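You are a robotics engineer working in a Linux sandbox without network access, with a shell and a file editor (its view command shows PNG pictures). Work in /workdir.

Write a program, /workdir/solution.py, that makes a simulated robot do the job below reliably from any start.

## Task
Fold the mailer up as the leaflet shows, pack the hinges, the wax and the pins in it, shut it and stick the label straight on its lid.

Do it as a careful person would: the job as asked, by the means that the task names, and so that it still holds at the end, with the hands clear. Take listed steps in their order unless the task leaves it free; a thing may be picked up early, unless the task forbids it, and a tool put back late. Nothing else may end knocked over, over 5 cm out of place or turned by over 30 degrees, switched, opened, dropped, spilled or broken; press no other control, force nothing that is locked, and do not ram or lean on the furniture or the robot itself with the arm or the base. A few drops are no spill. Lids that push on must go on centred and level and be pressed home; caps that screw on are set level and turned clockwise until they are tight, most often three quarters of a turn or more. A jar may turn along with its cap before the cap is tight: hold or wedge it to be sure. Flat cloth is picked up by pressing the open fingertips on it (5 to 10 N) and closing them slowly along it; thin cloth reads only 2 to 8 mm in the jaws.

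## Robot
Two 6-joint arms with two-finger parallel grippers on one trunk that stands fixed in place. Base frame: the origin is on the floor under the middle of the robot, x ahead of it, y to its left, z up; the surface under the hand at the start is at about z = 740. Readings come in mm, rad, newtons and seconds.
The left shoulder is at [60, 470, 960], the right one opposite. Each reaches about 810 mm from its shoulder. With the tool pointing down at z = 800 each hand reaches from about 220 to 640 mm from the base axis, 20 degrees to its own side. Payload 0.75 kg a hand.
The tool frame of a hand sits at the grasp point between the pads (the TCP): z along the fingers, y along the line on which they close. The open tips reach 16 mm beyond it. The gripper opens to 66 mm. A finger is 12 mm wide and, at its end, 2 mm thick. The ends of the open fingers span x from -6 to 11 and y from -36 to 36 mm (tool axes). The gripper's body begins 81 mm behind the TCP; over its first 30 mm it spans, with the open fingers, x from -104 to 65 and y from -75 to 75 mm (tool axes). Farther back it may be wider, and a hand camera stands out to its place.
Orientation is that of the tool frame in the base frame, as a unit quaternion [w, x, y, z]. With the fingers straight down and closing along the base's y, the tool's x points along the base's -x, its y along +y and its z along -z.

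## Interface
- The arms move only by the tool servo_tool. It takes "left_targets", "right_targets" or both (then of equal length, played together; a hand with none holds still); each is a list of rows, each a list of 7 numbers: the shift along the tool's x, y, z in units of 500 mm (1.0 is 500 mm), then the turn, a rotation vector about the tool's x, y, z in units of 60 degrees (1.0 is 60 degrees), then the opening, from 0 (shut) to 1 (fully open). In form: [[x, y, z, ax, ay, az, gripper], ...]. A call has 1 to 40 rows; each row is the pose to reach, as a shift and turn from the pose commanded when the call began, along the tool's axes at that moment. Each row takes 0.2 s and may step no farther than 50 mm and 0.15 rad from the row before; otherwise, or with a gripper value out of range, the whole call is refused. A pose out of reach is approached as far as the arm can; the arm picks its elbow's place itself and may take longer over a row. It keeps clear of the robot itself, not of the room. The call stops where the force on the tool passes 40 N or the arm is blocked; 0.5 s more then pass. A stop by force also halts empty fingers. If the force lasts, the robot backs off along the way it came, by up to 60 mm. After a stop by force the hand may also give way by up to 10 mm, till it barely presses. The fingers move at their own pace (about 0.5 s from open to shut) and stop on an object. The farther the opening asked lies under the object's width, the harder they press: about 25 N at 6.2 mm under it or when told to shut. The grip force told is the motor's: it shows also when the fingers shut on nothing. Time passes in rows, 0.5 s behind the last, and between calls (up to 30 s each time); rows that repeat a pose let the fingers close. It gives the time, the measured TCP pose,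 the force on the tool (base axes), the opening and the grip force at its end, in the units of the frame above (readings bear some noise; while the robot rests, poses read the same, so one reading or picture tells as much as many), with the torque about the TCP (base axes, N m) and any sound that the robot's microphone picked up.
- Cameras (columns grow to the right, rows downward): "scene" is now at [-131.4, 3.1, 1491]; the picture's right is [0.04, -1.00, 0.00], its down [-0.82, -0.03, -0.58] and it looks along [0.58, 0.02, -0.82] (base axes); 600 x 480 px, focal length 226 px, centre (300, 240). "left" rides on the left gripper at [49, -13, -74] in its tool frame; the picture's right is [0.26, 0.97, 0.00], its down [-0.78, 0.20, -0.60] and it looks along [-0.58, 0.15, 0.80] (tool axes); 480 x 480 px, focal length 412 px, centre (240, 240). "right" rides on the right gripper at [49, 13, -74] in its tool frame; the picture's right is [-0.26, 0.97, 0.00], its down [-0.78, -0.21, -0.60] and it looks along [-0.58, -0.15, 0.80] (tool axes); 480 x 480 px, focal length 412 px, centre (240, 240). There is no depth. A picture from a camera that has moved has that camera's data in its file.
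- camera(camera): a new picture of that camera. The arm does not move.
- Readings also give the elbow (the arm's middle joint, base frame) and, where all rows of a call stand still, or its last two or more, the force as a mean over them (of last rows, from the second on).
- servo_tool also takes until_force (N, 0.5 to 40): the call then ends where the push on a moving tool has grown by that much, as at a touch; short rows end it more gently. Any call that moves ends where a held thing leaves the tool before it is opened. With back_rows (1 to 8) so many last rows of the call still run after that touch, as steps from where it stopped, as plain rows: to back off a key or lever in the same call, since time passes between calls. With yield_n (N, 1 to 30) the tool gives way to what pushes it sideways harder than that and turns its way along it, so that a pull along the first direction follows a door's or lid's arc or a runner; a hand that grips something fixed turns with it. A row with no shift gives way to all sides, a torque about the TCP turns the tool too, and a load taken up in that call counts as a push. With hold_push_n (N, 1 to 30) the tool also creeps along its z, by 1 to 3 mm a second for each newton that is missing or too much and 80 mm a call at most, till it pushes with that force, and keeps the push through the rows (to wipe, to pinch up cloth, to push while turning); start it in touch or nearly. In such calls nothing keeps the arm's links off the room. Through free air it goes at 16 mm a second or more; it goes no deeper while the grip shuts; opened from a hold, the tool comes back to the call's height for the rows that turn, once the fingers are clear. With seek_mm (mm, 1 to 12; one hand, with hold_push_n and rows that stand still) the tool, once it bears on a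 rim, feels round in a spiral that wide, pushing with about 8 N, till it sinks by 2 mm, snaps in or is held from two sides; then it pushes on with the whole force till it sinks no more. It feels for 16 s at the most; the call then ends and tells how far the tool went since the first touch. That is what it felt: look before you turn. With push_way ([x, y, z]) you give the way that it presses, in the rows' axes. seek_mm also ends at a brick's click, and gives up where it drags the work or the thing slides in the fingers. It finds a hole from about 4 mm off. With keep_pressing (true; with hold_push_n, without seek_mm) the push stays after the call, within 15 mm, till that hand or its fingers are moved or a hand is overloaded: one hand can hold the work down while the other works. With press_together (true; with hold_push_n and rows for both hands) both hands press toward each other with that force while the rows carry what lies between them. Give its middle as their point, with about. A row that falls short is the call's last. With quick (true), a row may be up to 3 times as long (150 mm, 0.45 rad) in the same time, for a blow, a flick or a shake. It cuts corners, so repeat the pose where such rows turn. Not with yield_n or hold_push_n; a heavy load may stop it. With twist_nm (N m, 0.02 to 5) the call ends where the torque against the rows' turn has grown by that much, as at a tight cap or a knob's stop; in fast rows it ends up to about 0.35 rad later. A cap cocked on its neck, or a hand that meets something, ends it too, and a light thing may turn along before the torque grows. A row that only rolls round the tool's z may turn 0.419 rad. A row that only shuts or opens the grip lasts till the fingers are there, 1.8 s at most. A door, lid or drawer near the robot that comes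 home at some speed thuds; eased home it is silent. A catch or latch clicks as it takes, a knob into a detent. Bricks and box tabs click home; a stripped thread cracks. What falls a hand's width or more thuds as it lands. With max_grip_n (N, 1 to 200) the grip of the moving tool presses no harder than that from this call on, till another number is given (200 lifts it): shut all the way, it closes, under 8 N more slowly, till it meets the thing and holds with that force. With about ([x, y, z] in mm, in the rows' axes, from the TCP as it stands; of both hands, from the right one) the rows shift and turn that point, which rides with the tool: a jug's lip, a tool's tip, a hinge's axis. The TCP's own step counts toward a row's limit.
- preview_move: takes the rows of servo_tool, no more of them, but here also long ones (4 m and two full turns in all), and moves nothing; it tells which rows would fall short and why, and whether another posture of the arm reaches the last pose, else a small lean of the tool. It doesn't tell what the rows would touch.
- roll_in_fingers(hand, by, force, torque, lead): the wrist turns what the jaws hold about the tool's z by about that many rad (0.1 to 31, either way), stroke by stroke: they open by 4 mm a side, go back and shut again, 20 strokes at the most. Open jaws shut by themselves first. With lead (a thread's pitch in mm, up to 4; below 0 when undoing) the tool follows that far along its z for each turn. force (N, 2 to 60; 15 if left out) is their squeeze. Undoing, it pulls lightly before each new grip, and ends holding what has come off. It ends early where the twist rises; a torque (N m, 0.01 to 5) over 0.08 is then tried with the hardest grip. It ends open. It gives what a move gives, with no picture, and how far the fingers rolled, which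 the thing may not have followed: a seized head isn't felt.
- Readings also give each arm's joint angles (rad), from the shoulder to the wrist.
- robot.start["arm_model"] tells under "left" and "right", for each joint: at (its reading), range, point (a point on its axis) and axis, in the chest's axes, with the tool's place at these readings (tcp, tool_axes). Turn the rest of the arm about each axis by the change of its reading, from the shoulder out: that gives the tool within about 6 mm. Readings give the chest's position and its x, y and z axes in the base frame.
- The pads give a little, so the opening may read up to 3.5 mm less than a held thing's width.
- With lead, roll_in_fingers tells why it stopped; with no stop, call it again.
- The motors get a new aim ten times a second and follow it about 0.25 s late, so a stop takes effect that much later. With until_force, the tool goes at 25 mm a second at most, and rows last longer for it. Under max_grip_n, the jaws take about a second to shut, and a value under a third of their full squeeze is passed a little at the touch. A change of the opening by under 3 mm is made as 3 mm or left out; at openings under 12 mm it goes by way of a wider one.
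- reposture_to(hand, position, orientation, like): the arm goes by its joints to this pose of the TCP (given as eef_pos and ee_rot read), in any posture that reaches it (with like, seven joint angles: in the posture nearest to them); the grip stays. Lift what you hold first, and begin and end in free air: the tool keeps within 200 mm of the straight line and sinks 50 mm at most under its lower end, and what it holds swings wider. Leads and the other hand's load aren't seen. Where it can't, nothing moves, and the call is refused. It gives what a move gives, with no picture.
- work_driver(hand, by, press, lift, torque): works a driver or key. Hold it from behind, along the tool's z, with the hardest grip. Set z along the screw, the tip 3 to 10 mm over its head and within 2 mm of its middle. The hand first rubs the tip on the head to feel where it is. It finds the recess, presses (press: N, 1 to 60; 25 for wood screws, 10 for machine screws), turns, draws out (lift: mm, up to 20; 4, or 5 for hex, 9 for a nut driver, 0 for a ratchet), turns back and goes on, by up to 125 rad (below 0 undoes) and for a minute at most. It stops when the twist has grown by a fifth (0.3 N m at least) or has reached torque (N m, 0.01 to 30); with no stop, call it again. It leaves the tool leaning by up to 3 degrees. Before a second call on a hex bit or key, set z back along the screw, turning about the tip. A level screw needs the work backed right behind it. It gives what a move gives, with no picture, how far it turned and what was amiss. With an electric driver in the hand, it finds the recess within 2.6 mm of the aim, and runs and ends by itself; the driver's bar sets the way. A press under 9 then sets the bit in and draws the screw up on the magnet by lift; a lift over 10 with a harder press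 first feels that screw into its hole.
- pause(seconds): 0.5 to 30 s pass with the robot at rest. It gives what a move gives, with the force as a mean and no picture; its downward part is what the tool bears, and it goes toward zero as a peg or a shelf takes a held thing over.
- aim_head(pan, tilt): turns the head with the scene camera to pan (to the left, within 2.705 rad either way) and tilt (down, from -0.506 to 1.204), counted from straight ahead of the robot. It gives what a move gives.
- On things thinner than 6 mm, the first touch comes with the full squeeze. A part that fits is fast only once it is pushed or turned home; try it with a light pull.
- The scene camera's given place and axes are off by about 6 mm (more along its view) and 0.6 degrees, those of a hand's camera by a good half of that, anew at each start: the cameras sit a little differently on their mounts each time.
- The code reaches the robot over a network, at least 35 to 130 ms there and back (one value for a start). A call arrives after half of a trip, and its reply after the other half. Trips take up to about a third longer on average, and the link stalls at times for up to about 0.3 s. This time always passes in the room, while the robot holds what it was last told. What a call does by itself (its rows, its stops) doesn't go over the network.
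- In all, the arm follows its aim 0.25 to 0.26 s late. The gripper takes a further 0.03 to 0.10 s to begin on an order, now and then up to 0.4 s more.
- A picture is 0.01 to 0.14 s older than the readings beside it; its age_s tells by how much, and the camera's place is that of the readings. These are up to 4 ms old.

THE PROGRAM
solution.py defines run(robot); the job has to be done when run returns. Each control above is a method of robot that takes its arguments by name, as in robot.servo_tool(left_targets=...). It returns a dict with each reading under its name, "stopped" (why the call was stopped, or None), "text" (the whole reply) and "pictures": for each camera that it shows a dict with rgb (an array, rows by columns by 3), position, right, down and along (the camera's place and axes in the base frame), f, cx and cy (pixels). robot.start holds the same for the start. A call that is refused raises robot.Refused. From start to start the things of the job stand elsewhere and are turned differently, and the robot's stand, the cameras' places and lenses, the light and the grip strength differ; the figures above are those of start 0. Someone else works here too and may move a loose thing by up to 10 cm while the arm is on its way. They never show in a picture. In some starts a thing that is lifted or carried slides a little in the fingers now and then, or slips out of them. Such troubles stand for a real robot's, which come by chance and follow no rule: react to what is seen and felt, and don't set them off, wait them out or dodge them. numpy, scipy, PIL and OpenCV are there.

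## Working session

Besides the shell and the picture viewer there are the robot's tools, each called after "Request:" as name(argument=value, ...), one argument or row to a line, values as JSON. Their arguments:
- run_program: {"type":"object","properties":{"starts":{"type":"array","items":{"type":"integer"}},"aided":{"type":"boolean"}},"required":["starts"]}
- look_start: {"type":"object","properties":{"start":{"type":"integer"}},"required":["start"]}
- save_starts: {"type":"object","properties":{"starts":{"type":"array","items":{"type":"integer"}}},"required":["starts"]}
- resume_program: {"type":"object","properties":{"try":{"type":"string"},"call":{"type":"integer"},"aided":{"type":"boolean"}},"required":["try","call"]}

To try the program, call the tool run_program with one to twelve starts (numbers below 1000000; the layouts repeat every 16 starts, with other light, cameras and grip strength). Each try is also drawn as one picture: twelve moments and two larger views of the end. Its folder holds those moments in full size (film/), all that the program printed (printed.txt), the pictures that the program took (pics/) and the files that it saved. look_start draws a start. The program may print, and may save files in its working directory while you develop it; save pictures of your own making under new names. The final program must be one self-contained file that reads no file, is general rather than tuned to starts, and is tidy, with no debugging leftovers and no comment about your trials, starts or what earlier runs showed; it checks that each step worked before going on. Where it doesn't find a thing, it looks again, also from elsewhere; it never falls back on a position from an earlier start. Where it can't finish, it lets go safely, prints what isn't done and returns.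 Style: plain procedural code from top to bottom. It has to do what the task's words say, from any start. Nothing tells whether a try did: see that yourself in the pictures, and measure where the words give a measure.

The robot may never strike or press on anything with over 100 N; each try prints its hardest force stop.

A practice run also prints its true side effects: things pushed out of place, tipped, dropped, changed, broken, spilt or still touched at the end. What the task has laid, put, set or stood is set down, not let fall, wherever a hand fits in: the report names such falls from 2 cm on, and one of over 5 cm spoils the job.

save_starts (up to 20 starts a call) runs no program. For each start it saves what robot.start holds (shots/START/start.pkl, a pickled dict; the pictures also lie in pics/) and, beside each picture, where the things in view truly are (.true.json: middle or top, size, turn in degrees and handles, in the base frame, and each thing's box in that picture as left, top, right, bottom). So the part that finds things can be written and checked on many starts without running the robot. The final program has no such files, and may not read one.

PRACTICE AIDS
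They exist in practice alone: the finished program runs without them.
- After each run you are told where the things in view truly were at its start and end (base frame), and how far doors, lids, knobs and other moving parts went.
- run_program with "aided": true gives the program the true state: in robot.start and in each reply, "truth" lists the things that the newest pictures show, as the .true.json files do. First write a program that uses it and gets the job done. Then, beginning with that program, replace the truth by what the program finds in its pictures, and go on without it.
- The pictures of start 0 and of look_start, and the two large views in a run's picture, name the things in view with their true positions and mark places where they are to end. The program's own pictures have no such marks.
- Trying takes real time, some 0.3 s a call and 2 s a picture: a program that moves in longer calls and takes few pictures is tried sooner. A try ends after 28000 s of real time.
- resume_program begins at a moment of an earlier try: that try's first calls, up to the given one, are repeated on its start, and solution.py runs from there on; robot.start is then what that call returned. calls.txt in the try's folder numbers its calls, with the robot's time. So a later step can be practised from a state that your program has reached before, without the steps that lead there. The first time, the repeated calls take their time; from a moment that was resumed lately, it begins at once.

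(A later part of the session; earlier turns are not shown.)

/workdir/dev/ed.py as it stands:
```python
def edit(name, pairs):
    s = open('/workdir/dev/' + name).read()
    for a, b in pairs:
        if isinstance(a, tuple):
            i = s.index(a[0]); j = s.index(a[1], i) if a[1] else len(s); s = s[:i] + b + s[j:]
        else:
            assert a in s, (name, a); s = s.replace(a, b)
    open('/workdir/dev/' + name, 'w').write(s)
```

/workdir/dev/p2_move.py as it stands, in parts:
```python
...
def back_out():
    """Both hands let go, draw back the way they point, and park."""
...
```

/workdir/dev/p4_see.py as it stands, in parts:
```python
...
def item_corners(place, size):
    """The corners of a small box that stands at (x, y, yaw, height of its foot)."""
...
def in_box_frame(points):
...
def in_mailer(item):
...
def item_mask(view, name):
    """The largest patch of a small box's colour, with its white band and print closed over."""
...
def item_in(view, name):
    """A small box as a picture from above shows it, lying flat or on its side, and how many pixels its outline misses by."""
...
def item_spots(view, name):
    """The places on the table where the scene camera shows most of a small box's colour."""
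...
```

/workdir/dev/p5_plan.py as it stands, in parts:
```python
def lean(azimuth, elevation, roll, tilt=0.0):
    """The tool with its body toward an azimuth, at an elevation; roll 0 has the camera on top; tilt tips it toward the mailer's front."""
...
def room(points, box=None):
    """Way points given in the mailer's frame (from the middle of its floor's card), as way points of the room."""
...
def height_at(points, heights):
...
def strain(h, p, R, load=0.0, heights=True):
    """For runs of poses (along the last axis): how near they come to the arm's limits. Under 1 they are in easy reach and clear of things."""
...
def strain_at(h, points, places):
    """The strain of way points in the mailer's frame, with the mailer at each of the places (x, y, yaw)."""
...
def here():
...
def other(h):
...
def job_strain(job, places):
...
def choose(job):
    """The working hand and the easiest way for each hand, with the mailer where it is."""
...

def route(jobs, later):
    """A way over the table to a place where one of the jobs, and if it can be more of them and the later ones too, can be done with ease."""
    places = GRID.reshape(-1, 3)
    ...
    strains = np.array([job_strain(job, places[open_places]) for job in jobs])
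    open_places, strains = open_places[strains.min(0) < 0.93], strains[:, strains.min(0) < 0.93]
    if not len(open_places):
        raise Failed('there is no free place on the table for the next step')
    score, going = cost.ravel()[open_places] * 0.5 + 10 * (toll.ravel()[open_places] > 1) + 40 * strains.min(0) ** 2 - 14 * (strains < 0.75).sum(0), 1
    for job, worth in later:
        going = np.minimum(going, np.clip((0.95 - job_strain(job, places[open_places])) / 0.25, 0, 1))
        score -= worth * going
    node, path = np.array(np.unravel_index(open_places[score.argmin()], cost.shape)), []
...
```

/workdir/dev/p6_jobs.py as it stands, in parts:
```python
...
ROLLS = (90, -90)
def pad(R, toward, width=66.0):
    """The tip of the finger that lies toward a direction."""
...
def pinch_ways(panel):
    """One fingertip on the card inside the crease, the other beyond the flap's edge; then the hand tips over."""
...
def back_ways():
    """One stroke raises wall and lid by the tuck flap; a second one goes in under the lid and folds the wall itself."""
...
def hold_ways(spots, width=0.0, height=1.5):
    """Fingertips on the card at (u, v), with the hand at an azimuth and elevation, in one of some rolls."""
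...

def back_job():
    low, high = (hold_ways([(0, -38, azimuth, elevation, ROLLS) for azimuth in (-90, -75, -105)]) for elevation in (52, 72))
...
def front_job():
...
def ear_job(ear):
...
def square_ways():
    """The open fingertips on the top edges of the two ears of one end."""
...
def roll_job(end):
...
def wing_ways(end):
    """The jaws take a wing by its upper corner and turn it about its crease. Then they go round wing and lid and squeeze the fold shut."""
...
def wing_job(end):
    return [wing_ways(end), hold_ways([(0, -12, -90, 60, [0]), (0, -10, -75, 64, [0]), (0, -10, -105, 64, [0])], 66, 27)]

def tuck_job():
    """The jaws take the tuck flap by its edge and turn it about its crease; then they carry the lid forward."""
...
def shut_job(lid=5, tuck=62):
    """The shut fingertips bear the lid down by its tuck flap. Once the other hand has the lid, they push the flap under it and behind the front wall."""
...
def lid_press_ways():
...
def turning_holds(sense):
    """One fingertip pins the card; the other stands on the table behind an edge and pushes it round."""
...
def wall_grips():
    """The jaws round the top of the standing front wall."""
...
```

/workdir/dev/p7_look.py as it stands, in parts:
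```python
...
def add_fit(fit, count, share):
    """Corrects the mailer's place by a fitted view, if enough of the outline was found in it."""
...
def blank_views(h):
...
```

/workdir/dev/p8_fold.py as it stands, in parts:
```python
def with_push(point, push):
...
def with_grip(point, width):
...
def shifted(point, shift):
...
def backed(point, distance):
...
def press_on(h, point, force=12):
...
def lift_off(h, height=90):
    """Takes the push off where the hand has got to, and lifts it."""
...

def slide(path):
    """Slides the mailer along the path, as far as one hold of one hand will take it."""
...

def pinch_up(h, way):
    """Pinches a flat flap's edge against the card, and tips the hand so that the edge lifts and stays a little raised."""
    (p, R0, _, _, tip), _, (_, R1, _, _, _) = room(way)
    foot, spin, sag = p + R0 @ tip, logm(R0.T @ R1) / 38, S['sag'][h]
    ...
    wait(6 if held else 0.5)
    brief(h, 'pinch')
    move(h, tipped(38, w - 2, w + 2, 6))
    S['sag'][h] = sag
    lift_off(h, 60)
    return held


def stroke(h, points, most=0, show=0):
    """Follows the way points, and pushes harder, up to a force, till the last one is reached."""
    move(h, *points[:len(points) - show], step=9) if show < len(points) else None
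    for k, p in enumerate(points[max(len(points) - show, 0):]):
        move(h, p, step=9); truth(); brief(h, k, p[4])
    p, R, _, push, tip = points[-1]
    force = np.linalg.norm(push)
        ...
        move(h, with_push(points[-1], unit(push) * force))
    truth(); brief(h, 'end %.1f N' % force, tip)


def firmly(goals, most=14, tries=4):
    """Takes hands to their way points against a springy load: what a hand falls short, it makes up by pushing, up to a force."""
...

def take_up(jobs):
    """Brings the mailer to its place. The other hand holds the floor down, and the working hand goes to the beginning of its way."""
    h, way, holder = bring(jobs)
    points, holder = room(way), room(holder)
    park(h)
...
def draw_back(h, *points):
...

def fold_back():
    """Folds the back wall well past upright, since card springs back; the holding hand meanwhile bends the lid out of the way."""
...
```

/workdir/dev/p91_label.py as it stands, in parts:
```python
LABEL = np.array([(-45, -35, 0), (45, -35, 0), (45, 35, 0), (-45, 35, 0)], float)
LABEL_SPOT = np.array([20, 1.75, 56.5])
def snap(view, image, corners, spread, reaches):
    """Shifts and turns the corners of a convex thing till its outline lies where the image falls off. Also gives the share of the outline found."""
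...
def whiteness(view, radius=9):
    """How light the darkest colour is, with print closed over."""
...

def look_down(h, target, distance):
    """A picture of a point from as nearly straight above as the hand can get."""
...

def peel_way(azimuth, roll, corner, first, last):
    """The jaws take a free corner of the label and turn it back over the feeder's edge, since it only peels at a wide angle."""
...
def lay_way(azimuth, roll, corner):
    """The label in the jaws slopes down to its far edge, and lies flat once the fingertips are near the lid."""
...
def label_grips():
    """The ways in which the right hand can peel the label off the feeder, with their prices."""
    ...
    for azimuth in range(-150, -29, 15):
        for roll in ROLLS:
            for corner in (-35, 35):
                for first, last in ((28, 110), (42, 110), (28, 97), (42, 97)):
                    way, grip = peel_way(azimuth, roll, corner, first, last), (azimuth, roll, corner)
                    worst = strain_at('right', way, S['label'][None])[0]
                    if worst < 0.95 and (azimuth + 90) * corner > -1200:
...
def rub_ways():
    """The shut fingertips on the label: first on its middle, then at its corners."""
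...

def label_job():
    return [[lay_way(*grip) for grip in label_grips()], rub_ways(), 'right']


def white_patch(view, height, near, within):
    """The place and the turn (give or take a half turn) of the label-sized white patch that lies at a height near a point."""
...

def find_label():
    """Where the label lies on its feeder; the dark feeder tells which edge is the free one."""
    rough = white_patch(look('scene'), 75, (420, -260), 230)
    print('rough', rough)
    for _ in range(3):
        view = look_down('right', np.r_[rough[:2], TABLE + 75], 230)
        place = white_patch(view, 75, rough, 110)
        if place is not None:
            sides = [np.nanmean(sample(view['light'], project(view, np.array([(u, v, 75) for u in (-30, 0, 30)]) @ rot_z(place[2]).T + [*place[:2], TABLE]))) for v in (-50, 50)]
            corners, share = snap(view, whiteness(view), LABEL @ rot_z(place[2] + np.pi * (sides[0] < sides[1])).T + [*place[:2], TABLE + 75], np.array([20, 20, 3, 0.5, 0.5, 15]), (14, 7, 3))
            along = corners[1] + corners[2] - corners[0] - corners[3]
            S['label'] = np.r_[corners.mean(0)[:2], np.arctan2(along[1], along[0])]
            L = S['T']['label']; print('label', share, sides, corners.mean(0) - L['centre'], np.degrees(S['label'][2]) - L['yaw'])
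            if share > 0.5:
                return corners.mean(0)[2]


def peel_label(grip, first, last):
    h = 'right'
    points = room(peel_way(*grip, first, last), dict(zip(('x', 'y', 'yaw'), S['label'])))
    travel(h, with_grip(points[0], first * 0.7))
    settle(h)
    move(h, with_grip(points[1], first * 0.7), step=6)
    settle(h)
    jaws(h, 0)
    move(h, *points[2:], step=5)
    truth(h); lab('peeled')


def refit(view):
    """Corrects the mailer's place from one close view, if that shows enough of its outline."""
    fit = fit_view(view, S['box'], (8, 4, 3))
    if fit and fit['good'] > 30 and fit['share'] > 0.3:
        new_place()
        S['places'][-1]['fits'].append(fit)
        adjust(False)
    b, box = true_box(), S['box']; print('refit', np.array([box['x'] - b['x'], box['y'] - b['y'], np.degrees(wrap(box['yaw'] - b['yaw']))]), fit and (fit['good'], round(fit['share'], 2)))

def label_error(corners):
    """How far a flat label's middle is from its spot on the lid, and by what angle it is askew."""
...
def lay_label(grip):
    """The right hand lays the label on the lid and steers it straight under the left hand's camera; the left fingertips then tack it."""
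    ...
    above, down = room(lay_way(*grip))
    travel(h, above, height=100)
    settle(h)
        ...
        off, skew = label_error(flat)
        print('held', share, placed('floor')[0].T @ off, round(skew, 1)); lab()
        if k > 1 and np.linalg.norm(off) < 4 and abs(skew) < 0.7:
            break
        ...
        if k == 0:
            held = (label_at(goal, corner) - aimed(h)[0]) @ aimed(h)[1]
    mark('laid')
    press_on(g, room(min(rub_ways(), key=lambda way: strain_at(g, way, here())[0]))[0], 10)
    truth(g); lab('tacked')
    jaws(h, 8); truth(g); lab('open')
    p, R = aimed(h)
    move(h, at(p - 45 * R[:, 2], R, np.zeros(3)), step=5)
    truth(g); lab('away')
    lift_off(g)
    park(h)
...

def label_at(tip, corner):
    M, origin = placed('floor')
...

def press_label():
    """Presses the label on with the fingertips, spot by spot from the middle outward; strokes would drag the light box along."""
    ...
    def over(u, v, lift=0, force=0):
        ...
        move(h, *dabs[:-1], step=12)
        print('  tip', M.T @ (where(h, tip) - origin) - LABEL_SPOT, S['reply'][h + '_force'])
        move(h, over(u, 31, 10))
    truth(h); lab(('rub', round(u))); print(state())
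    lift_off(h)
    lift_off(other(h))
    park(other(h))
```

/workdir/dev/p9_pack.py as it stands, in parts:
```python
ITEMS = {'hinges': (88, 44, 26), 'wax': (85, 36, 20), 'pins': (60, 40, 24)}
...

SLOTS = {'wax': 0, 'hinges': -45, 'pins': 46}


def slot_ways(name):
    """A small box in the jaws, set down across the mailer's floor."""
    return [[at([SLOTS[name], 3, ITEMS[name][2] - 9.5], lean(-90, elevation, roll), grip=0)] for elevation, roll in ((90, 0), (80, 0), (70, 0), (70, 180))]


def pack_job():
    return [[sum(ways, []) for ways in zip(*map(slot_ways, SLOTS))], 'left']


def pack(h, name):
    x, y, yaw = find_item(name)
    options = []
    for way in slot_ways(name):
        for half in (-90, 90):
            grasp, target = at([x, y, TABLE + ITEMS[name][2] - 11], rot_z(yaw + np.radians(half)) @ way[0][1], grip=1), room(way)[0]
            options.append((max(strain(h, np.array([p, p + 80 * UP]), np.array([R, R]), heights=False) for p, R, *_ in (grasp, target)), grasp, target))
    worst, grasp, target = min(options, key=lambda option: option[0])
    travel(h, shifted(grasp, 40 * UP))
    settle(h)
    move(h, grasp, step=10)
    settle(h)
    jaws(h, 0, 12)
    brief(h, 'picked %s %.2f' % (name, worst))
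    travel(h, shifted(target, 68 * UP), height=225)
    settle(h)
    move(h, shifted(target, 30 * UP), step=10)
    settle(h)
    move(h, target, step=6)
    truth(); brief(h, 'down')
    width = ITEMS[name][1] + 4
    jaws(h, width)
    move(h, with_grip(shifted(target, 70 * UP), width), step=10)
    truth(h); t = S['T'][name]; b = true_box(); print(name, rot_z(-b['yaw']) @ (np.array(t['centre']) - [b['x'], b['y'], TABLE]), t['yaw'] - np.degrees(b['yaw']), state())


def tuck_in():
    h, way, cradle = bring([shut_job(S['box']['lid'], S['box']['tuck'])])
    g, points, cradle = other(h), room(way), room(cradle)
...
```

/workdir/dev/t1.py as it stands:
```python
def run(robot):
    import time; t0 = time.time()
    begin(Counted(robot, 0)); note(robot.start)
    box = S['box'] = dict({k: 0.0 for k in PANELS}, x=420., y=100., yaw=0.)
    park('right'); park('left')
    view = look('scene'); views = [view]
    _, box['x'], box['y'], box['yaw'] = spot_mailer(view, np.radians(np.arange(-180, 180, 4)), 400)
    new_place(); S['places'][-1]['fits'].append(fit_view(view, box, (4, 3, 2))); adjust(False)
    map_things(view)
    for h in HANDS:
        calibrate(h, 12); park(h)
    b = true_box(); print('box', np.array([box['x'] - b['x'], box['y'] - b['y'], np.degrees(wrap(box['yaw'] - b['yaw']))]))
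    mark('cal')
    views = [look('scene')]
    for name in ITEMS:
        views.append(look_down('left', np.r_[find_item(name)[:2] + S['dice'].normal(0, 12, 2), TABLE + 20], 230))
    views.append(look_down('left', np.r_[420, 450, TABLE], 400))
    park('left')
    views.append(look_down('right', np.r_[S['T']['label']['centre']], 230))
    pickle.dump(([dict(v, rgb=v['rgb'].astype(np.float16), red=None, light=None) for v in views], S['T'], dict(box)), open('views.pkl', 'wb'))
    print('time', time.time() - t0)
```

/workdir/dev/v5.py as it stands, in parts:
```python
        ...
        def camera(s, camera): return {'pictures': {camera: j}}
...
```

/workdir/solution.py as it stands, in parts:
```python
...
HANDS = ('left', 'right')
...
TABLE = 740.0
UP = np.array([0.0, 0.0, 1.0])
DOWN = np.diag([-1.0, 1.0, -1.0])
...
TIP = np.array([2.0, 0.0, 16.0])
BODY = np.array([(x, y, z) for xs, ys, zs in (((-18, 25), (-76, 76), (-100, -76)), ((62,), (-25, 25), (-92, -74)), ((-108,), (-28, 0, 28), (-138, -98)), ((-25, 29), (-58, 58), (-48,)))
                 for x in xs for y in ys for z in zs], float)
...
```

```bash
cd /workdir/dev; python - <<'E'
from ed import edit
edit('p5_plan.py', [
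("def route(jobs, later):", "def route(jobs, later, also):"),
("""    open_places, strains = open_places[strains.min(0) < 0.93], strains[:, strains.min(0) < 0.93]
    if not len(open_places):
        raise Failed('there is no free place on the table for the next step')
    score, going = cost.ravel()[open_places] * 0.5 + 10 * (toll.ravel()[open_places] > 1) + 40 * strains.min(0) ** 2 - 14 * (strains < 0.75).sum(0), 1
""", """    open_places, strains = open_places[strains.min(0) < 0.93], strains[:, strains.min(0) < 0.93]
    if not len(open_places):
        raise Failed('there is no free place on the table for the next step')
    worst = np.max([strains.min(0)] + [np.minimum(job_strain(job, places[open_places]), 2) for job in also], 0)
    score, going = cost.ravel()[open_places] * 0.5 + 10 * (toll.ravel()[open_places] > 1) + 40 * worst ** 2 + 100 * (worst > 0.93) - 14 * (strains < 0.75).sum(0), 1
"""),
("for job, worth in later:", "for job in later:"), ("score -= worth * going", "score -= 12 * going"),
("of the jobs, and if it can be more of them and the later ones too, can be done with ease.", "of the jobs and all in also can be done with ease; more jobs and the later ones are a gain."),
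])
edit('p6_jobs.py', [
("""        for roll in ROLLS:
            poses = [lean(azimuth, elevation, roll) for elevation in (87, 107, 125)]
            ways.append([at(foot, R, pad(poses[0], -rot_z(np.radians(azimuth))[:, 0]), push=-20 * UP) for R in poses])
""", """        for roll in ROLLS:
            poses = [lean(azimuth, elevation, roll) for elevation in (87, 107, 125)]
            if S['box']['back'] < 45 or poses[0][1, 0] > 0:
                ways.append([at(foot, R, pad(poses[0], -rot_z(np.radians(azimuth))[:, 0]), push=-20 * UP) for R in poses])
"""),
("""def back_job():""", '''def middle_job():
    """The blank lies where the right hand gets well over it."""
    return [hold_ways([(0, 50, azimuth, 66, (0,)) for azimuth in range(0, 360, 30)], 0, 40), 'right']


def back_job():'''),
("""    return [wing_ways(end), hold_ways([(0, -12, -90, 60, [0]), (0, -10, -75, 64, [0]), (0, -10, -105, 64, [0])], 66, 27)]""",
 """    load = max([26] + [size[2] for _, size in S['items'].values()]) + 1
    return [wing_ways(end), hold_ways([(0, -12, -90, 60, [0]), (0, -10, -75, 64, [0]), (0, -10, -105, 64, [0])], 66, load)]"""),
])
edit('p8_fold.py', [
(('def slide', 'def pinch_up'), '''def plan_slide(path):
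    """The hand and the hold that take the mailer farthest along the path, and their way points."""
    box, spins = S['box'], np.sign(np.round(wrap(np.diff(path[:, 2], prepend=path[0, 2])) / 0.2))
    if box['lid'] > 80:
        holds = [(0, hold_ways([(0, 0, -90, 80, (0, 180))], 66, 55))]
    elif box['front'] > 60:
        holds = [(None, wall_grips())] * (box['lid'] < -10)
    else:
        holds = [(0, hold_ways([(u, -8, -90, 80, (0, 180)) for u in (-28, 0, 28)], 66)), (1, turning_holds(1)), (-1, turning_holds(-1))]
    best = (0,)
    for sense, ways in holds:
        count = np.argmax(np.r_[(spins != 0) & (spins != sense) & (sense is not None), True])
        for h in S['trained']:
            for way in ways:
                points = [room(way, dict(box, x=x, y=y, yaw=yaw))[0] for x, y, yaw in path[:count]]
                p, R = np.array([point[0] for point in points]), np.array([point[1] for point in points])
                strains = [strain(h, p[:n + 1], R[:n + 1]) for n in range(count)]
                n = sum(s < 0.97 for s in strains)
                best = max(best, (n, -abs(sense or 0) - strains[n - 1], h, points[:n], sense is None), key=lambda option: option[:2])
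    if best[0] < 2:
        raise Failed('no hand can slide the mailer on')
    return best[2:]


def slide(path):
    """Slides the mailer along the path, as far as one hold of one hand will take it. Tells whether that was all the way."""
    path = np.vstack([here(), path[min(len(path) - 1, 1):]])
    h, points, gripped = plan_slide(path)
    park(other(h))
    if gripped:
        travel(h, with_grip(backed(points[0], 45), 36), with_grip(points[0], 36))
        settle(h)
        jaws(h, 0, 15)
        move(h, *points[1:], step=12)
        settle(h)
        jaws(h, 36)
    else:
        press_on(h, points[0], 16)
        pulls = [b[0] - a[0] for a, b in zip(points, points[1:])]
        move(h, *[with_push(point, 8 * pull / max(np.linalg.norm(pull), 8) - 16 * UP) for point, pull in zip(points[1:], pulls)], step=9)
    lift_off(h)
    S['box'].update(zip(('x', 'y', 'yaw'), path[len(points) - 1]))
    locate(h)
    return len(points) == len(path)


def bring(jobs, later=(), also=()):
    """Sees to it that the mailer lies where one of the jobs can be done, and those in also. Gives that job's number."""
    there = True
    for slides in range(14):
        strains = [job_strain(job, here())[0] for job in jobs]
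        if max([min(strains)] + [job_strain(job, here())[0] for job in also if slides < 6]) < (0.93 if there else 0.6):
            return int(np.argmin(strains))
        for h in HANDS:
            park(h)
        map_things(look('scene'))
        there = slide(route(jobs, later, also))
    raise Failed('the mailer could not be brought to a place for the next step')


def work(what, left, action, tries=4, needed=True):
    """Goes at a step, with a new look after each go, till nothing of it is left."""
    for _ in range(tries):
        parts = left()
        if not parts:
            return
        try:
            action(parts)
        except (Bumped, S['robot'].Refused):
            back_out()
        locate()
    if needed and left():
        raise Failed(what)


def under(angle, *panels):
    return [panel for panel in panels if S['box'][panel] < angle]


def lying(*flaps):
    """Those of the flaps whose free edge lies too low for a fingertip to get under it."""
    heights = rims(S['box'])[0][:, 2] - TABLE
    return [flap for flap in flaps if heights[RIM_OWNER == flap].max() < 11]


'''),
(('def pinch_up', '    (p, R0, _, _, tip)'), '''def pinch_up(flaps):
    """Pinches a flat flap's edge against the card, and tips the hand so that the edge lifts and stays a little raised."""
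    flap = flaps[bring([[pinch_ways(flap)] for flap in flaps], [back_job(), front_job()] if under(45, 'back') else [])]
    h, way = choose([pinch_ways(flap)])
'''),
("    brief(h, 'pinch')\n", ""),
("""    lift_off(h, 60)
    return held
""", """    lift_off(h, 60)
    S['box'][flap] = 18.0 * held


def lift_flaps(*flaps):
    work('a flap would not lift off the table', lambda: lying(*flaps), pinch_up, 3 + 2 * len(flaps))
"""),
(('def stroke', '    p, R, _, push, tip = points[-1]'), '''def stroke(h, points, most=0):
    """Follows the way points, and pushes harder, up to a force, till the last one is reached."""
    move(h, *points, step=9)
'''),
("    truth(); brief(h, 'end %.1f N' % force, tip)\n", ""),
(('def take_up', '    points, holder = room'), '''def take_up(job):
    """The other hand holds the mailer down, and the working hand goes to the beginning of its way."""
    h, way, holder = choose(job)
'''),
("""    lift_off(other(h))
    truth(); print(state())
""", "    lift_off(other(h))\n"),
(('def fold_back', None), '''def fold_back(_):
    """Folds the back wall well past upright, since card springs back; the holding hand meanwhile bends the lid out of the way."""
    lift_flaps('tuck')
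    bring([back_job()], [front_job()])
    raised = S['box']['back'] > 35
    h, points, holder = take_up([[way[9 * raised:] for way in back_ways()], back_job()[1]])
    if not raised:
        stroke(h, points[1:9])
        wait(6)
    stroke(h, points[-11:], 18)
    move(other(h), with_push(holder[1], -12 * UP), step=8)
    wait(8)
    draw_back(h, points[-4], points[-7], points[-8])
    S['box'].update({'back': 85.0, 'lid': -34.0})


def fold_front(_):
    lift_flaps('front')
    bring([front_job()])
    h, points, _ = take_up(front_job())
    stroke(h, points[1:], 18)
    wait(8)
    draw_back(h, points[7], points[5])
    S['box']['front'] = 85.0


def fold_ear(ears):
    ready = [ear for ear in ears if ear.startswith('back') or 'back ear' + ear[-1] not in ears]
    ear = ready[bring([ear_job(ear) for ear in ready], [ear_job(ear) for ear in ears if ear not in ready] + [[square_ways()], roll_job('-'), roll_job('+')])]
    h, points, _ = take_up(ear_job(ear))
    stroke(h, points[1:], 6)
    wait(8)
    draw_back(h, points[6], points[5], points[3])
    S['box'].update({ear: 88.0, ear.split()[0]: 79.0})


def square_up(_):
    """Draws the ears of one end together, which sets the front and back walls upright."""
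    bring([[square_ways()]], [roll_job('-'), roll_job('+')])
    h, way = choose([square_ways()])
    park(other(h))
    press_on(h, room(way)[0], 10)
    jaws(h, 36, 10)
    lift_off(h)
    S['box'].update(front=85.0, back=85.0)


def unrolled():
    return [end for end in '-+' if S['box']['outer' + end] < 78 or S['box']['top' + end] + S['box']['inner' + end] < 155]


def roll_side(ends):
    """One hand rolls the side over and pins it by its ridge; the other squeezes the inner wall upright; then the ridge is pressed till the tabs click."""
    lift_flaps(*['inner' + end for end in ends])
    end = ends[bring([roll_job(end) for end in ends], [pack_job()] * (len(ends) == 1))]
    h, points, helper = take_up(roll_job(end))
    g, ridge, inward, clicks = other(h), points[-1], -crease('outer' + end)[1], S['clicks']
    stroke(h, points[1:])
    lift_off(g, 15)
    move(g, *helper[1:4], max_grip_n=15)
    settle(g)
    stroke(g, helper[4:7])
    move(h, with_push(shifted(ridge, 14 * UP), (0, 0, 0)), step=5)
    move(g, with_grip(helper[7], 18), step=5, max_grip_n=30)
    jaws(g, 0, 30)
    jaws(g, 15, 6)
    move(h, with_push(ridge, (0, 0, 0)), step=3)
    for force in range(8, 27, 2):
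        move(h, with_push(ridge, inward - force * UP), step=5)
        if S['clicks'] >= clicks + 2 or S['reply'][h + '_force'][2] > 31:
            break
    jaws(g, 50)
    lift_off(g, 60)
    lift_off(h, 40)
    park(g)
    if S['clicks'] > clicks:
        S['box'].update({panel + end: 89.0 for panel in ('outer', 'top', 'inner', 'front ear', 'back ear')}, front=88.0, back=88.0)
    else:
        S['box'].update({'outer' + end: 45.0, 'top' + end: 45.0, 'inner' + end: 45.0})


def turn_flap(h, points):
    """Takes a flap of the lid in the jaws, turns it through the way points and holds it there for a while."""
    travel(h, with_push(with_grip(backed(points[0], 50), 48), 0 * UP), with_push(with_grip(points[0], 48), 0 * UP))
    settle(h)
    jaws(h, 0, 20)
    stroke(h, points[1:])
    wait(3)


def fold_wing(wings):
    wing = wings[bring([wing_job(wing[-1]) for wing in wings], [tuck_job(), shut_job(), label_job()])]
    h, way, holder = choose(wing_job(wing[-1]))
    points = room(way)
    park(h)
    press_on(other(h), room(holder)[0])
    turn_flap(h, points[:7])
    move(h, points[5], points[4], step=12)
    jaws(h, 24)
    move(h, with_grip(backed(points[4], 55), 24), with_grip(points[7], 24), points[7], points[8], step=15)
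    settle(h)
    stroke(h, points[9:])
    wait(5)
    stroke(h, points[12:8:-1])
    draw_back(h, points[8], points[7])
    S['box'][wing] = 87.0


def fold_tuck(_):
    """The last step at which the mailer can still be moved, so its place has to suit those that follow."""
    bring([tuck_job()], also=[shut_job(), label_job()] if S['box']['lid'] < -10 else [])
    h, way = choose(tuck_job())
    points = room(way)
    park(other(h))
    turn_flap(h, points[:7])
    stroke(h, points[7:])
    move(h, with_push(points[-1], 0 * UP))
    jaws(h, 30)
    move(h, with_push(with_grip(backed(points[-1], 55), 30), 0 * UP))
    S['box'].update(lid=2.0, tuck=60.0)


def tuck_in(_):
    """One hand holds the lid half shut while the other bends the flap under it; then the lid is rocked down with the flap behind the front wall."""
    h, way, cradle = choose(shut_job(S['box']['lid'], S['box']['tuck']))
    g, points, cradle = other(h), room(way), room(cradle)
    park(h)
    travel(g, backed(cradle[0], 110))
    travel(h, points[0])
    settle(h)
    stroke(h, points[1:5])
    move(g, backed(cradle[0], 12), step=12)
    settle(g)
    move(g, cradle[0], step=4)
    move(h, points[5], step=6)
    for k, (point, rest) in enumerate(zip(points[6:], cradle[:1] * 2 + cradle)):
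        firmly({h: point, g: rest}, tries=4 if k == 2 else 2)
    together({h: [with_push(backed(points[-1], 40), 0 * UP)], g: [with_push(cradle[3], S['push'][g] * UP)]})
    for rest in cradle[4:]:
        firmly({g: rest}, tries=2)
    move(g, backed(cradle[-1], 30))
    park(g)
    S['box'].update(lid=86.0, tuck=88.0)


def press_lid():
    h, way = choose([lid_press_ways()])
    points = room(way)
    park(other(h))
    travel(h, points[0])
    settle(h)
    stroke(h, points[1:], 20)
    lift_off(h)
    S['box'].update(lid=91.0, tuck=88.0)
''')])
open('p9_pack.py', 'w').write('''

SLOTS = {'wax': 0, 'hinges': -45, 'pins': 46}


def item_searches(name):
    """Where to look for a small box: where it was last, where the scene camera shows its colour, in the mailer, then all over."""
    if name in S['items']:
        yield S['items'][name][0][:2]
    for h in HANDS:
        park(h)
    yield from item_spots(look('scene'), name)
    yield here()[0, :2]
    yield from (np.array([x, y]) for y in (430, 580, 280, 130) for x in (320, 450, 580))


def find_item(name):
    """Finds a small box by the left hand's camera from straight above it."""
    park('right')
    for target in item_searches(name):
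        for _ in range(3):
            item, miss = item_in(look_down('left', np.r_[target, TABLE + 20], 260), name)
            if item is None:
                break
            if miss < 2.5 and np.linalg.norm(item[0][:2] - target) < 45:
                S['items'][name] = item
                return item
            target = item[0][:2]
    raise Failed('the %s cannot be found' % name)


def grasp_at(place, size, R):
    """The fingertips round a small box, with the tool turned by R in the box's own frame."""
    return at([*place[:2], TABLE + place[3] + size[2] - 12], rot_z(place[2]) @ R, grip=(size[1] + 18) / 66)


def ease(*points):
    return max(strain('left', np.array([p, p + 70 * UP]), np.array([R, R]), heights=False) for p, R, *_ in points)


def low_over(size):
    """A rule for travel that carries a small box no higher than the things on the way ask for."""
    heights, points = S['heights'].copy(), rims(S['box'])[0]
    column, row = np.round(cells(points)).astype(int).T
    np.maximum.at(heights, (row, column), points[:, 2] - TABLE)
    heights = cv2.dilate(np.maximum(heights, 26), disk(10))
    parts = np.vstack([BODY, [(x, y, 30 + size[2] - 26) for x in (-40, 0, 40) for y in (-20, 20)]])
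    return lambda p, R: (TABLE + 16 + height_at(p + parts @ R.T, heights) - (p + parts @ R.T)[:, 2]).max()


def shift_item(name, item, grasp, target):
    """Takes a small box from one way point to another. Where it has been moved or is lost on the way, the hand just rises."""
    h, size = 'left', item[1]
    travel(h, shifted(grasp, 45 * UP))
    settle(h)
    view, top = look(h), item_corners(*item)[:4]
    inside = project(view, np.vstack([top.mean(0), 0.6 * top.mean(0) + 0.4 * top]))
    if np.nanmean(sample(item_mask(view, name).astype(np.float32), inside)) < 0.7:
        return
    move(h, grasp, step=10)
    settle(h)
    if abs(jaws(h, 0, 12) - size[1]) < 6:
        target = with_grip(target, 0)
        travel(h, shifted(target, 62 * UP), lift=low_over(size))
        for height in (28, 0):
            settle(h)
            if S['reply'][h + '_gripper_width'] > size[1] - 8:
                move(h, shifted(target, height * UP), step=7)
        S['items'][name] = np.r_[where(h)[:2], item[0][2] + np.arctan2(*(target[1] @ grasp[1].T)[1::-1, 0]), 0], size
    jaws(h, size[1] + 5)
    move(h, at(where(h) + 75 * UP, aimed(h)[1]), step=10)


def set_aside(name, item):
    """Sets a small box down on a free spot at the left, if there is one."""
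    for h in HANDS:
        park(h)
    map_things(look('scene'))
    reach, (place, size) = np.hypot(MAP_X - 60, MAP_Y - 470), item
    free = (cv2.erode(S['free'] * S['table'], disk(15)) > 0) & (reach > 270) & (reach < 520) & (MAP_Y > 480)
    if free.any():
        k = np.where(free, np.minimum(MAP_Y, 640) - 0.4 * np.abs(MAP_X - 400), -np.inf).argmax()
        turns = [(rot_z(half) @ turn([0, 1, 0], pitch) @ DOWN, abs(pitch) / 100) for half in (0, np.pi) for pitch in (0, -15, 15, -30, 30)]
        R, _ = min(turns, key=lambda option: max(ease(grasp_at(place, size, option[0])), 0.5) + option[1])
        targets = [(grasp_at((MAP_X.flat[k], MAP_Y.flat[k], yaw, 0), size, R), abs(np.sin(yaw)) / 2) for yaw in np.radians(range(0, 360, 15))]
        target, _ = min(targets, key=lambda option: max(ease(option[0]), 0.6) + option[1] + 9 * (ease(option[0]) > 0.95))
        if ease(grasp_at(place, size, R), target) < 1:
            shift_item(name, item, grasp_at(place, size, R), target)


def clear_table():
    """Sets the small boxes that lie near the blank farther left, so that it has room to turn."""
    for name in ITEMS:
        find_item(name)
    for name in sorted(ITEMS, key=lambda name: -S['items'][name][0][1]):
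        for _ in range(3):
            if S['items'][name][0][1] < 470:
                set_aside(name, S['items'][name])
                find_item(name)


def slot_ways(name, size):
    """A small box in the jaws, set down across the mailer's floor."""
    return [[at([SLOTS[name], 2, size[2] - 10], lean(-90, elevation, roll), grip=0)] for elevation, roll in ((90, 0), (80, 0), (70, 0), (70, 180))]


def pack_job():
    return [[sum(ways, []) for ways in zip(*[slot_ways(name, ITEMS[name]) for name in SLOTS])], 'left']


def packed(name):
    corners = in_box_frame(item_corners(*S['items'][name]))
    return abs(corners[:, 0].mean() - SLOTS[name]) < 10 and np.abs(corners[:, 1]).max() < 55


def pack(name):
    """Puts a small box into its slot, and looks whether it lies there."""
    for tries in range(6):
        place, size = item = find_item(name)
        if packed(name):
            return
        if tries:
            locate('left')
        bring([pack_job()], [wing_job('-'), wing_job('+'), tuck_job(), shut_job(), label_job()])
        pairs = [(grasp_at(place, size, rot_z(half) @ way[0][1]), room(way)[0]) for way in slot_ways(name, size) for half in (-np.pi / 2, np.pi / 2)]
        try:
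            grasp, target = min(pairs, key=lambda pair: ease(*pair))
            park('right')
            shift_item(name, item, grasp, target) if ease(grasp) < 1 else set_aside(name, item)
        except (Bumped, S['robot'].Refused):
            back_out()
    raise Failed('the %s could not be packed' % name)
''')
edit('p91_label.py', [
(('def look_down', 'def peel_way'), ''),
(('def label_job', 'def white_patch'), '''def label_job():
    return [[lay_way(*grip) for grip in S['label_grips']], rub_ways(), 'right']


'''),
(('def find_label', 'def refit'), '''def find_label():
    """Where the label lies on its feeder; the dark feeder tells which edge is the free one."""
    for h in HANDS:
        park(h)
    rough = white_patch(look('scene'), 75, (420, -260), 230)
    for target in ([] if rough is None else [rough[:2]] * 2) + [(x, y) for y in (-230, -330) for x in (420, 320, 520)]:
        view = look_down('right', np.r_[target, TABLE + 75], 230)
        place = white_patch(view, 75, target, 130)
        if place is not None:
            sides = [np.nanmean(sample(view['light'], project(view, np.array([(u, v, 75) for u in (-30, 0, 30)]) @ rot_z(place[2]).T + [*place[:2], TABLE]))) for v in (-50, 50)]
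            corners = LABEL @ rot_z(place[2] + np.pi * (sides[0] < sides[1])).T + [*place[:2], TABLE + 75]
            corners, share = snap(view, whiteness(view), corners, np.array([20, 20, 3, 0.5, 0.5, 15]), (14, 7, 3))
            along = corners[1] + corners[2] - corners[0] - corners[3]
            if share > 0.5:
                S['label'] = np.r_[corners.mean(0)[:2], np.arctan2(along[1], along[0])]
                S['label_grips'] = label_grips()
                return
    raise Failed('the label cannot be found on its feeder')


def peel_label(grip):
    h, (_, first, last) = 'right', S['label_grips'][grip]
    points = room(peel_way(*grip, first, last), dict(zip(('x', 'y', 'yaw'), S['label'])))
    travel(h, with_grip(points[0], first * 0.7))
    settle(h)
    move(h, with_grip(points[1], first * 0.7), step=6)
    settle(h)
    jaws(h, 0)
    move(h, *points[2:], step=5)


'''),
(('def refit', 'def label_error'), '''def refit(view):
    """Corrects the mailer's place from one close view."""
    new_place()
    add_fit(fit_view(view, S['box'], (8, 4, 3)), 30, 0.3)


'''),
("travel(h, above, height=100)", "travel(h, shifted(above, 30 * UP), above)"),
("        print('held', share, placed('floor')[0].T @ off, round(skew, 1)); lab()\n", ""),
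("            held = (label_at(goal, corner) - aimed(h)[0]) @ aimed(h)[1]\n    mark('laid')\n", "            held = (label_on_lid(4) - aimed(h)[0]) @ aimed(h)[1]\n"),
("    truth(g); lab('tacked')\n    jaws(h, 8); truth(g); lab('open')\n", "    jaws(h, 8)\n"),
("    truth(g); lab('away')\n", ""),
(('def label_at', 'def press_label'), ''),
("def label_error", '''def label_on_lid(lift=0.0):
    M, origin = placed('floor')
    return origin + (LABEL + LABEL_SPOT + lift * UP) @ M.T


def label_error'''),
("        print('  tip', M.T @ (where(h, tip) - origin) - LABEL_SPOT, S['reply'][h + '_force'])\n", ""),
("    truth(h); lab(('rub', round(u))); print(state())\n", ""),
])
open('p91_label.py', 'a').write('''

def label_seen():
    """How far the label on the lid is off its spot and askew, or None if it isn't there."""
    view = look_down('left', label_on_lid().mean(0), 260)
    refit(view)
    corners, share = snap(view, whiteness(view), label_on_lid(-1), np.array([15, 15, 1.5, 1, 1, 10]), (30, 16, 8, 4, 3))
    return label_error(corners) if share > 0.5 else None


def stick_label():
    for _ in range(4):
        try:
            find_label()
            bring([label_job()])
            grip = min(S['label_grips'], key=lambda grip: S['label_grips'][grip][0] + max(strain_at('right', lay_way(*grip), here())[0], 0.5) ** 3)
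            peel_label(grip)
            lay_label(grip)
        except (Bumped, S['robot'].Refused):
            back_out()
        park('right')
        if label_seen() is not None:
            press_label()
            return
    raise Failed('the label could not be laid on the lid')
''')
open('p99_run.py', 'w').write('''

def run(robot):
    begin(robot)
    S['box'] = dict({panel: 0.0 for panel in PANELS}, x=420.0, y=100.0, yaw=0.0)
    try:
        calibrate('left')
        clear_table()
        if len(blank_views('right')[0]) < 100:
            locate()
            bring([middle_job()], [[pinch_ways(flap)] for flap in ('tuck', 'front')])
        calibrate('right')
        find_label()
        locate()
        lift_flaps('tuck', 'front', 'inner-', 'inner+')
        work('the back wall does not stand', lambda: under(70, 'back'), fold_back)
        work('the front wall does not stand', lambda: under(70, 'front'), fold_front)
        work('an ear does not stay in', lambda: under(65, 'back ear-', 'front ear-', 'back ear+', 'front ear+'), fold_ear, 10)
        work('the walls lean out', lambda: under(81, 'front', 'back'), square_up, 2, needed=False)
        work('a side wall does not lock', unrolled, roll_side, 7)
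        for name in SLOTS:
            pack(name)
        locate()
        work('a wing of the lid does not stay in', lambda: under(79, 'wing-', 'wing+'), fold_wing, 6)
        work('the tuck flap does not stay bent', lambda: under(48, 'tuck'), fold_tuck)
        work('the lid does not stay shut', lambda: under(78, 'lid'), tuck_in)
        press_lid()
        locate()
        stick_label()
        print('Done: the mailer is folded, packed, shut and labelled.')
    except (Failed, Bumped, robot.Refused) as reason:
        print('Not done, from this step on:', reason)
    back_out()
''')
E
cat > dbg.py <<'E'


import pickle, time, traceback
np.set_printoptions(precision=1, suppress=True, linewidth=250)
NAMES = {'front wall': 'front', 'back wall': 'back', 'lid': 'lid', 'tuck flap': 'tuck'}
for a_, b_ in (('left ', '-'), ('right ', '+')):
    NAMES.update({a_ + k: v + b_ for k, v in {'front ear': 'front ear', 'back ear': 'back ear', 'outer wall': 'outer', 'wall top': 'top', 'inner wall': 'inner', 'lid wing': 'wing'}.items()})
D = dict(depth=0, t0=time.time(), peek=True, sync=True, nv=0)
def log(*a):
    with open('log.txt', 'a') as f: print('%4d' % getattr(S.get('robot'), 'n', 0), ' ' * D['depth'], *a, file=f)
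def note(reply):
    S.setdefault('T', {}).update({t['name']: t for t in reply.get('truth', [])})
    if reply.get('truth'):
        S['fresh'] = {t['name'] for t in reply['truth']}; S.setdefault('age', {}).update({t['name']: getattr(S.get('robot'), 'n', 0) for t in reply['truth']})
def true_box():
    T = S.get('T', {}); box = dict(S['box'], **{k: T['mailer ' + n]['now'] for n, k in NAMES.items() if 'mailer ' + n in T})
    m, age = T.get('mailer'), S.get('age', {})
    if m and min(age.get('mailer %s wall top' % k, 0) for k in ('left', 'right')) > age.get('mailer', 0) and box['outer-'] > 80 and box['outer+'] > 80:
        a, b = (np.array(T['mailer %s wall top' % k]['centre'][:2]) for k in ('left', 'right'))
        m = dict(centre=(a + b) / 2, yaw=np.degrees(np.arctan2(*(b - a)[::-1])), tilt=0)
    if m: box.update(x=m['centre'][0], y=m['centre'][1], yaw=np.radians(m['yaw']), tilt=m['tilt'])
    return box
def fresh(k, within=6):
    return any(v == k and S['robot'].n - S.get('age', {}).get('mailer ' + n, -99) <= within for n, v in NAMES.items())
def sync():
    if D['sync']: S['box'].update({k: v for k, v in true_box().items() if k in PANELS and fresh(k)})
def truth(cam='scene'):
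    S['robot'].camera(camera=cam)
SHORT = lambda k: k.replace('front ', 'f').replace('back ', 'b').replace('outer', 'o').replace('inner', 'i').replace('top', 't').replace('wing', 'w').replace('ear', 'e')
def state(b=None):
    t = b is None; b = b or true_box()
    return '(%.0f %.0f %.0f%s) ' % (b['x'], b['y'], np.degrees(wrap(b['yaw'])), ' t%d' % b['tilt'] if b.get('tilt') else '') + ' '.join('%s%s%.0f' % (SHORT(k), ':' if not t or fresh(k) else '?', b[k]) for k in PANELS if abs(b[k]) > 3.5 and not (k[-1] in '+-' and k[:4] != 'wing' and b['outer' + k[-1]] > 85 and b['inner' + k[-1]] > 84 and k[:5] != 'inner'))
def brief(h, tag='', pt=TIP):
    p, R = aimed(h); M = rot_z(S['box']['yaw'])
    log(tag, h[0], 'e', np.round(M.T @ (where(h, pt) - p - R @ pt)).astype(int), 'F', np.round(M.T @ np.array(S['reply'][h + '_force'])).astype(int), 'g', round(S['reply'][h + '_gripper_width']), round(S['reply'][h + '_gripper_force']), state())
class Counted:
    def __init__(self, robot, n): self.robot, self.n, self.start, self.Refused = robot, n, robot.start, robot.Refused
    def __getattr__(self, name):
        def call(**k):
            try: r = getattr(self.robot, name)(**k)
            except self.Refused as e: log('REFUSED', e); raise
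            self.n += 1
            note(r)
            if name == 'camera': D['raw'] = r['pictures'][k['camera']]['rgb']
            snd = [x for x in r['text'].split('\n') if 'sound' in x or 'click' in x or 'heard' in x or 'short by' in x]
            if snd or r.get('stopped'): log('!', r.get('stopped'), str(snd)[:160])
            return r
        return call
def mark(name):
    pickle.dump((S['robot'].n, {k: v for k, v in S.items() if k not in ('robot', 'reply', 'heights', 'bulk', 'table', 'free')}, {k: S[k].astype(np.int16) for k in ('heights', 'bulk', 'table', 'free') if k in S}), __import__('gzip').open('mark_%d.pkl' % S['robot'].n, 'wb'))
def restore(robot, run, n):
    import glob, gzip
    n, s, m = pickle.load(gzip.open(glob.glob('/workdir/runs/%s*/mark_%d.pkl' % (run, n))[0], 'rb'))
    S.update(s, robot=Counted(robot, n), reply=getattr(robot, 'start', None)); S.update({k: v.astype(np.float32 if k in ('heights', 'bulk') else np.uint8) for k, v in m.items()})
def lab():
    L = S['T'].get('label'); b = true_box()
    return L and ('label' + '?' * ('label' not in S['fresh']), rot_z(-b['yaw']) @ (np.array(L['centre']) - [b['x'], b['y'], TABLE]), round(wrap(L['yaw'] - np.degrees(b['yaw']), 360)), L['tilt'])
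def hook(name, before=None, after=None, nest=True):
    f = globals()[name]
    def g(*a, **k):
        if before: before(*a, **k)
        D['depth'] += nest
        try: r = f(*a, **k)
        except (Failed, Bumped) as e: log('X', name, e); raise
        finally: D['depth'] -= nest
        if after: after(r, *a, **k)
        return r
    globals()[name] = g
def _step(name):
    def before(*a, **k): mark(name); log(name.upper(), *[x for x in a if isinstance(x, (str, list))], 't=%d' % (time.time() - D['t0']))
    hook(name, before)
for n_ in 'calibrate clear_table pinch_up fold_back fold_front fold_ear square_up roll_side pack fold_wing fold_tuck tuck_in press_lid stick_label press_label back_out'.split(): _step(n_)
def _look(view, name): view['raw'] = D.get('raw')
hook('look', after=_look)
def _premeasure(views): D['prior'] = dict(S['box'])
def _measured(ok, views):
    b, box = true_box(), S['box']; D['nv'] += 1
    keep = [dict({k: v[k] for k in ('name', 'f', 'centre', 'given', 'joints', 'eye', 'axes')}, jpg=cv2.imencode('.jpg', np.asarray(v['raw'], np.uint8), [cv2.IMWRITE_JPEG_QUALITY, 95])[1]) for v in views]
    pickle.dump(dict(views=keep, prior=D['prior'], true=b, fresh=[k for k in PANELS if fresh(k)], cal=S['cal'], mount=S['mount'], items=S['items'], got=dict(box)), open('views_%04d.pkl' % S['robot'].n, 'wb'))
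    off = ' '.join('%s%+.0f' % (SHORT(k), box[k] - b[k]) for k in PANELS if fresh(k) and abs(box[k] - b[k]) > 5)
    log('seen' if ok else 'UNSEEN', views[0]['name'][0], np.array([box['x'] - b['x'], box['y'] - b['y'], np.degrees(wrap(box['yaw'] - b['yaw']))]), [round(float(f['share']), 1) for f in S['places'][-1]['fits']], state() if S.get('T') else state(box), off and '| ' + off)
hook('measure', _premeasure, _measured)
hook('route', after=lambda r, *a: log('route', len(r), r[-1] * [1, 1, 57.3]))
hook('plan_slide', after=lambda r, path: log('slide', r[0][0], '%d/%d' % (len(r[1]), len(path)), path[len(r[1]) - 1] * [1, 1, 57.3]))
hook('choose', after=lambda r, job: log('by', r[0], '%.2f' % job_strain(job, here())[0]))
hook('adjust', after=lambda r, learn: D.update(misfit=r) if learn else None)
hook('calibrate', after=lambda r, h: log('cal %.2f' % D['misfit'], [sum(f['name'] == h for f in p['fits']) for p in S['places']], np.degrees(S['cal'][h][:6]), S['cal'][h][6:9], S['cal'][h][12:15]), nest=False)
def _item(r, name):
    t = S['T'].get(name); log('item', name, r[0][:2], r[1][2], t and (r[0][:2] - t['centre'][:2], round(wrap(np.degrees(r[0][2]) - t['yaw'], 180)), t['foot_top_z'], t['tilt']), in_box_frame(item_corners(*r)).mean(0)[:2] if in_mailer(r) else '')
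hook('find_item', after=_item)
hook('item_in', after=lambda r, view, name: r[1] > 2.5 and log('item?', name, round(r[1], 1)))
hook('shift_item', lambda name, item, grasp, target: log('shift', name, '%.2f %.2f' % (ease(grasp), ease(target)), target[0]))
hook('jaws', after=lambda r, h, w, *a: w == 0 and log('grip', h[0], r, S['reply'][h + '_gripper_force']))
def _stroke(r, h, points, *a):
    if D['peek'] and S.get('T'): truth()
    brief(h, 'stroke %.0fN' % np.linalg.norm(S['push'][h]), points[-1][4])
hook('stroke', after=_stroke)
def _label(r):
    L = S['T'].get('label'); log('label', S['label'] * [1, 1, 57.3], L and (S['label'][:2] - L['centre'][:2], round(wrap(np.degrees(S['label'][2]) - L['yaw'], 360), 1)), len(S['label_grips']))
hook('find_label', after=_label)
hook('peel_label', lambda grip: log('peel', grip, S['label_grips'][grip]))
hook('label_error', after=lambda r, c: log('label off', rot_z(-S['box']['yaw']) @ r[0], round(r[1], 1), lab()))
hook('snap', after=lambda r, *a: r[1] < 0.6 and log('snap share', r[1]))
_run, _begin = run, begin
def begin(robot):
    _begin(robot); note(robot.start)
def run(robot):
    try: _run(Counted(robot, 0))
    except Exception: log(traceback.format_exc()); raise
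    log('END t=%d' % (time.time() - D['t0']), state() if S.get('T') else '', lab() if S.get('T') else '')
E
echo "" > t1.py; sh mk.sh; python -c "
exec(open('/workdir/solution.py').read())"; python -m pyflakes ../solution.py 2>/dev/null | head
```

```text
(no output)
```

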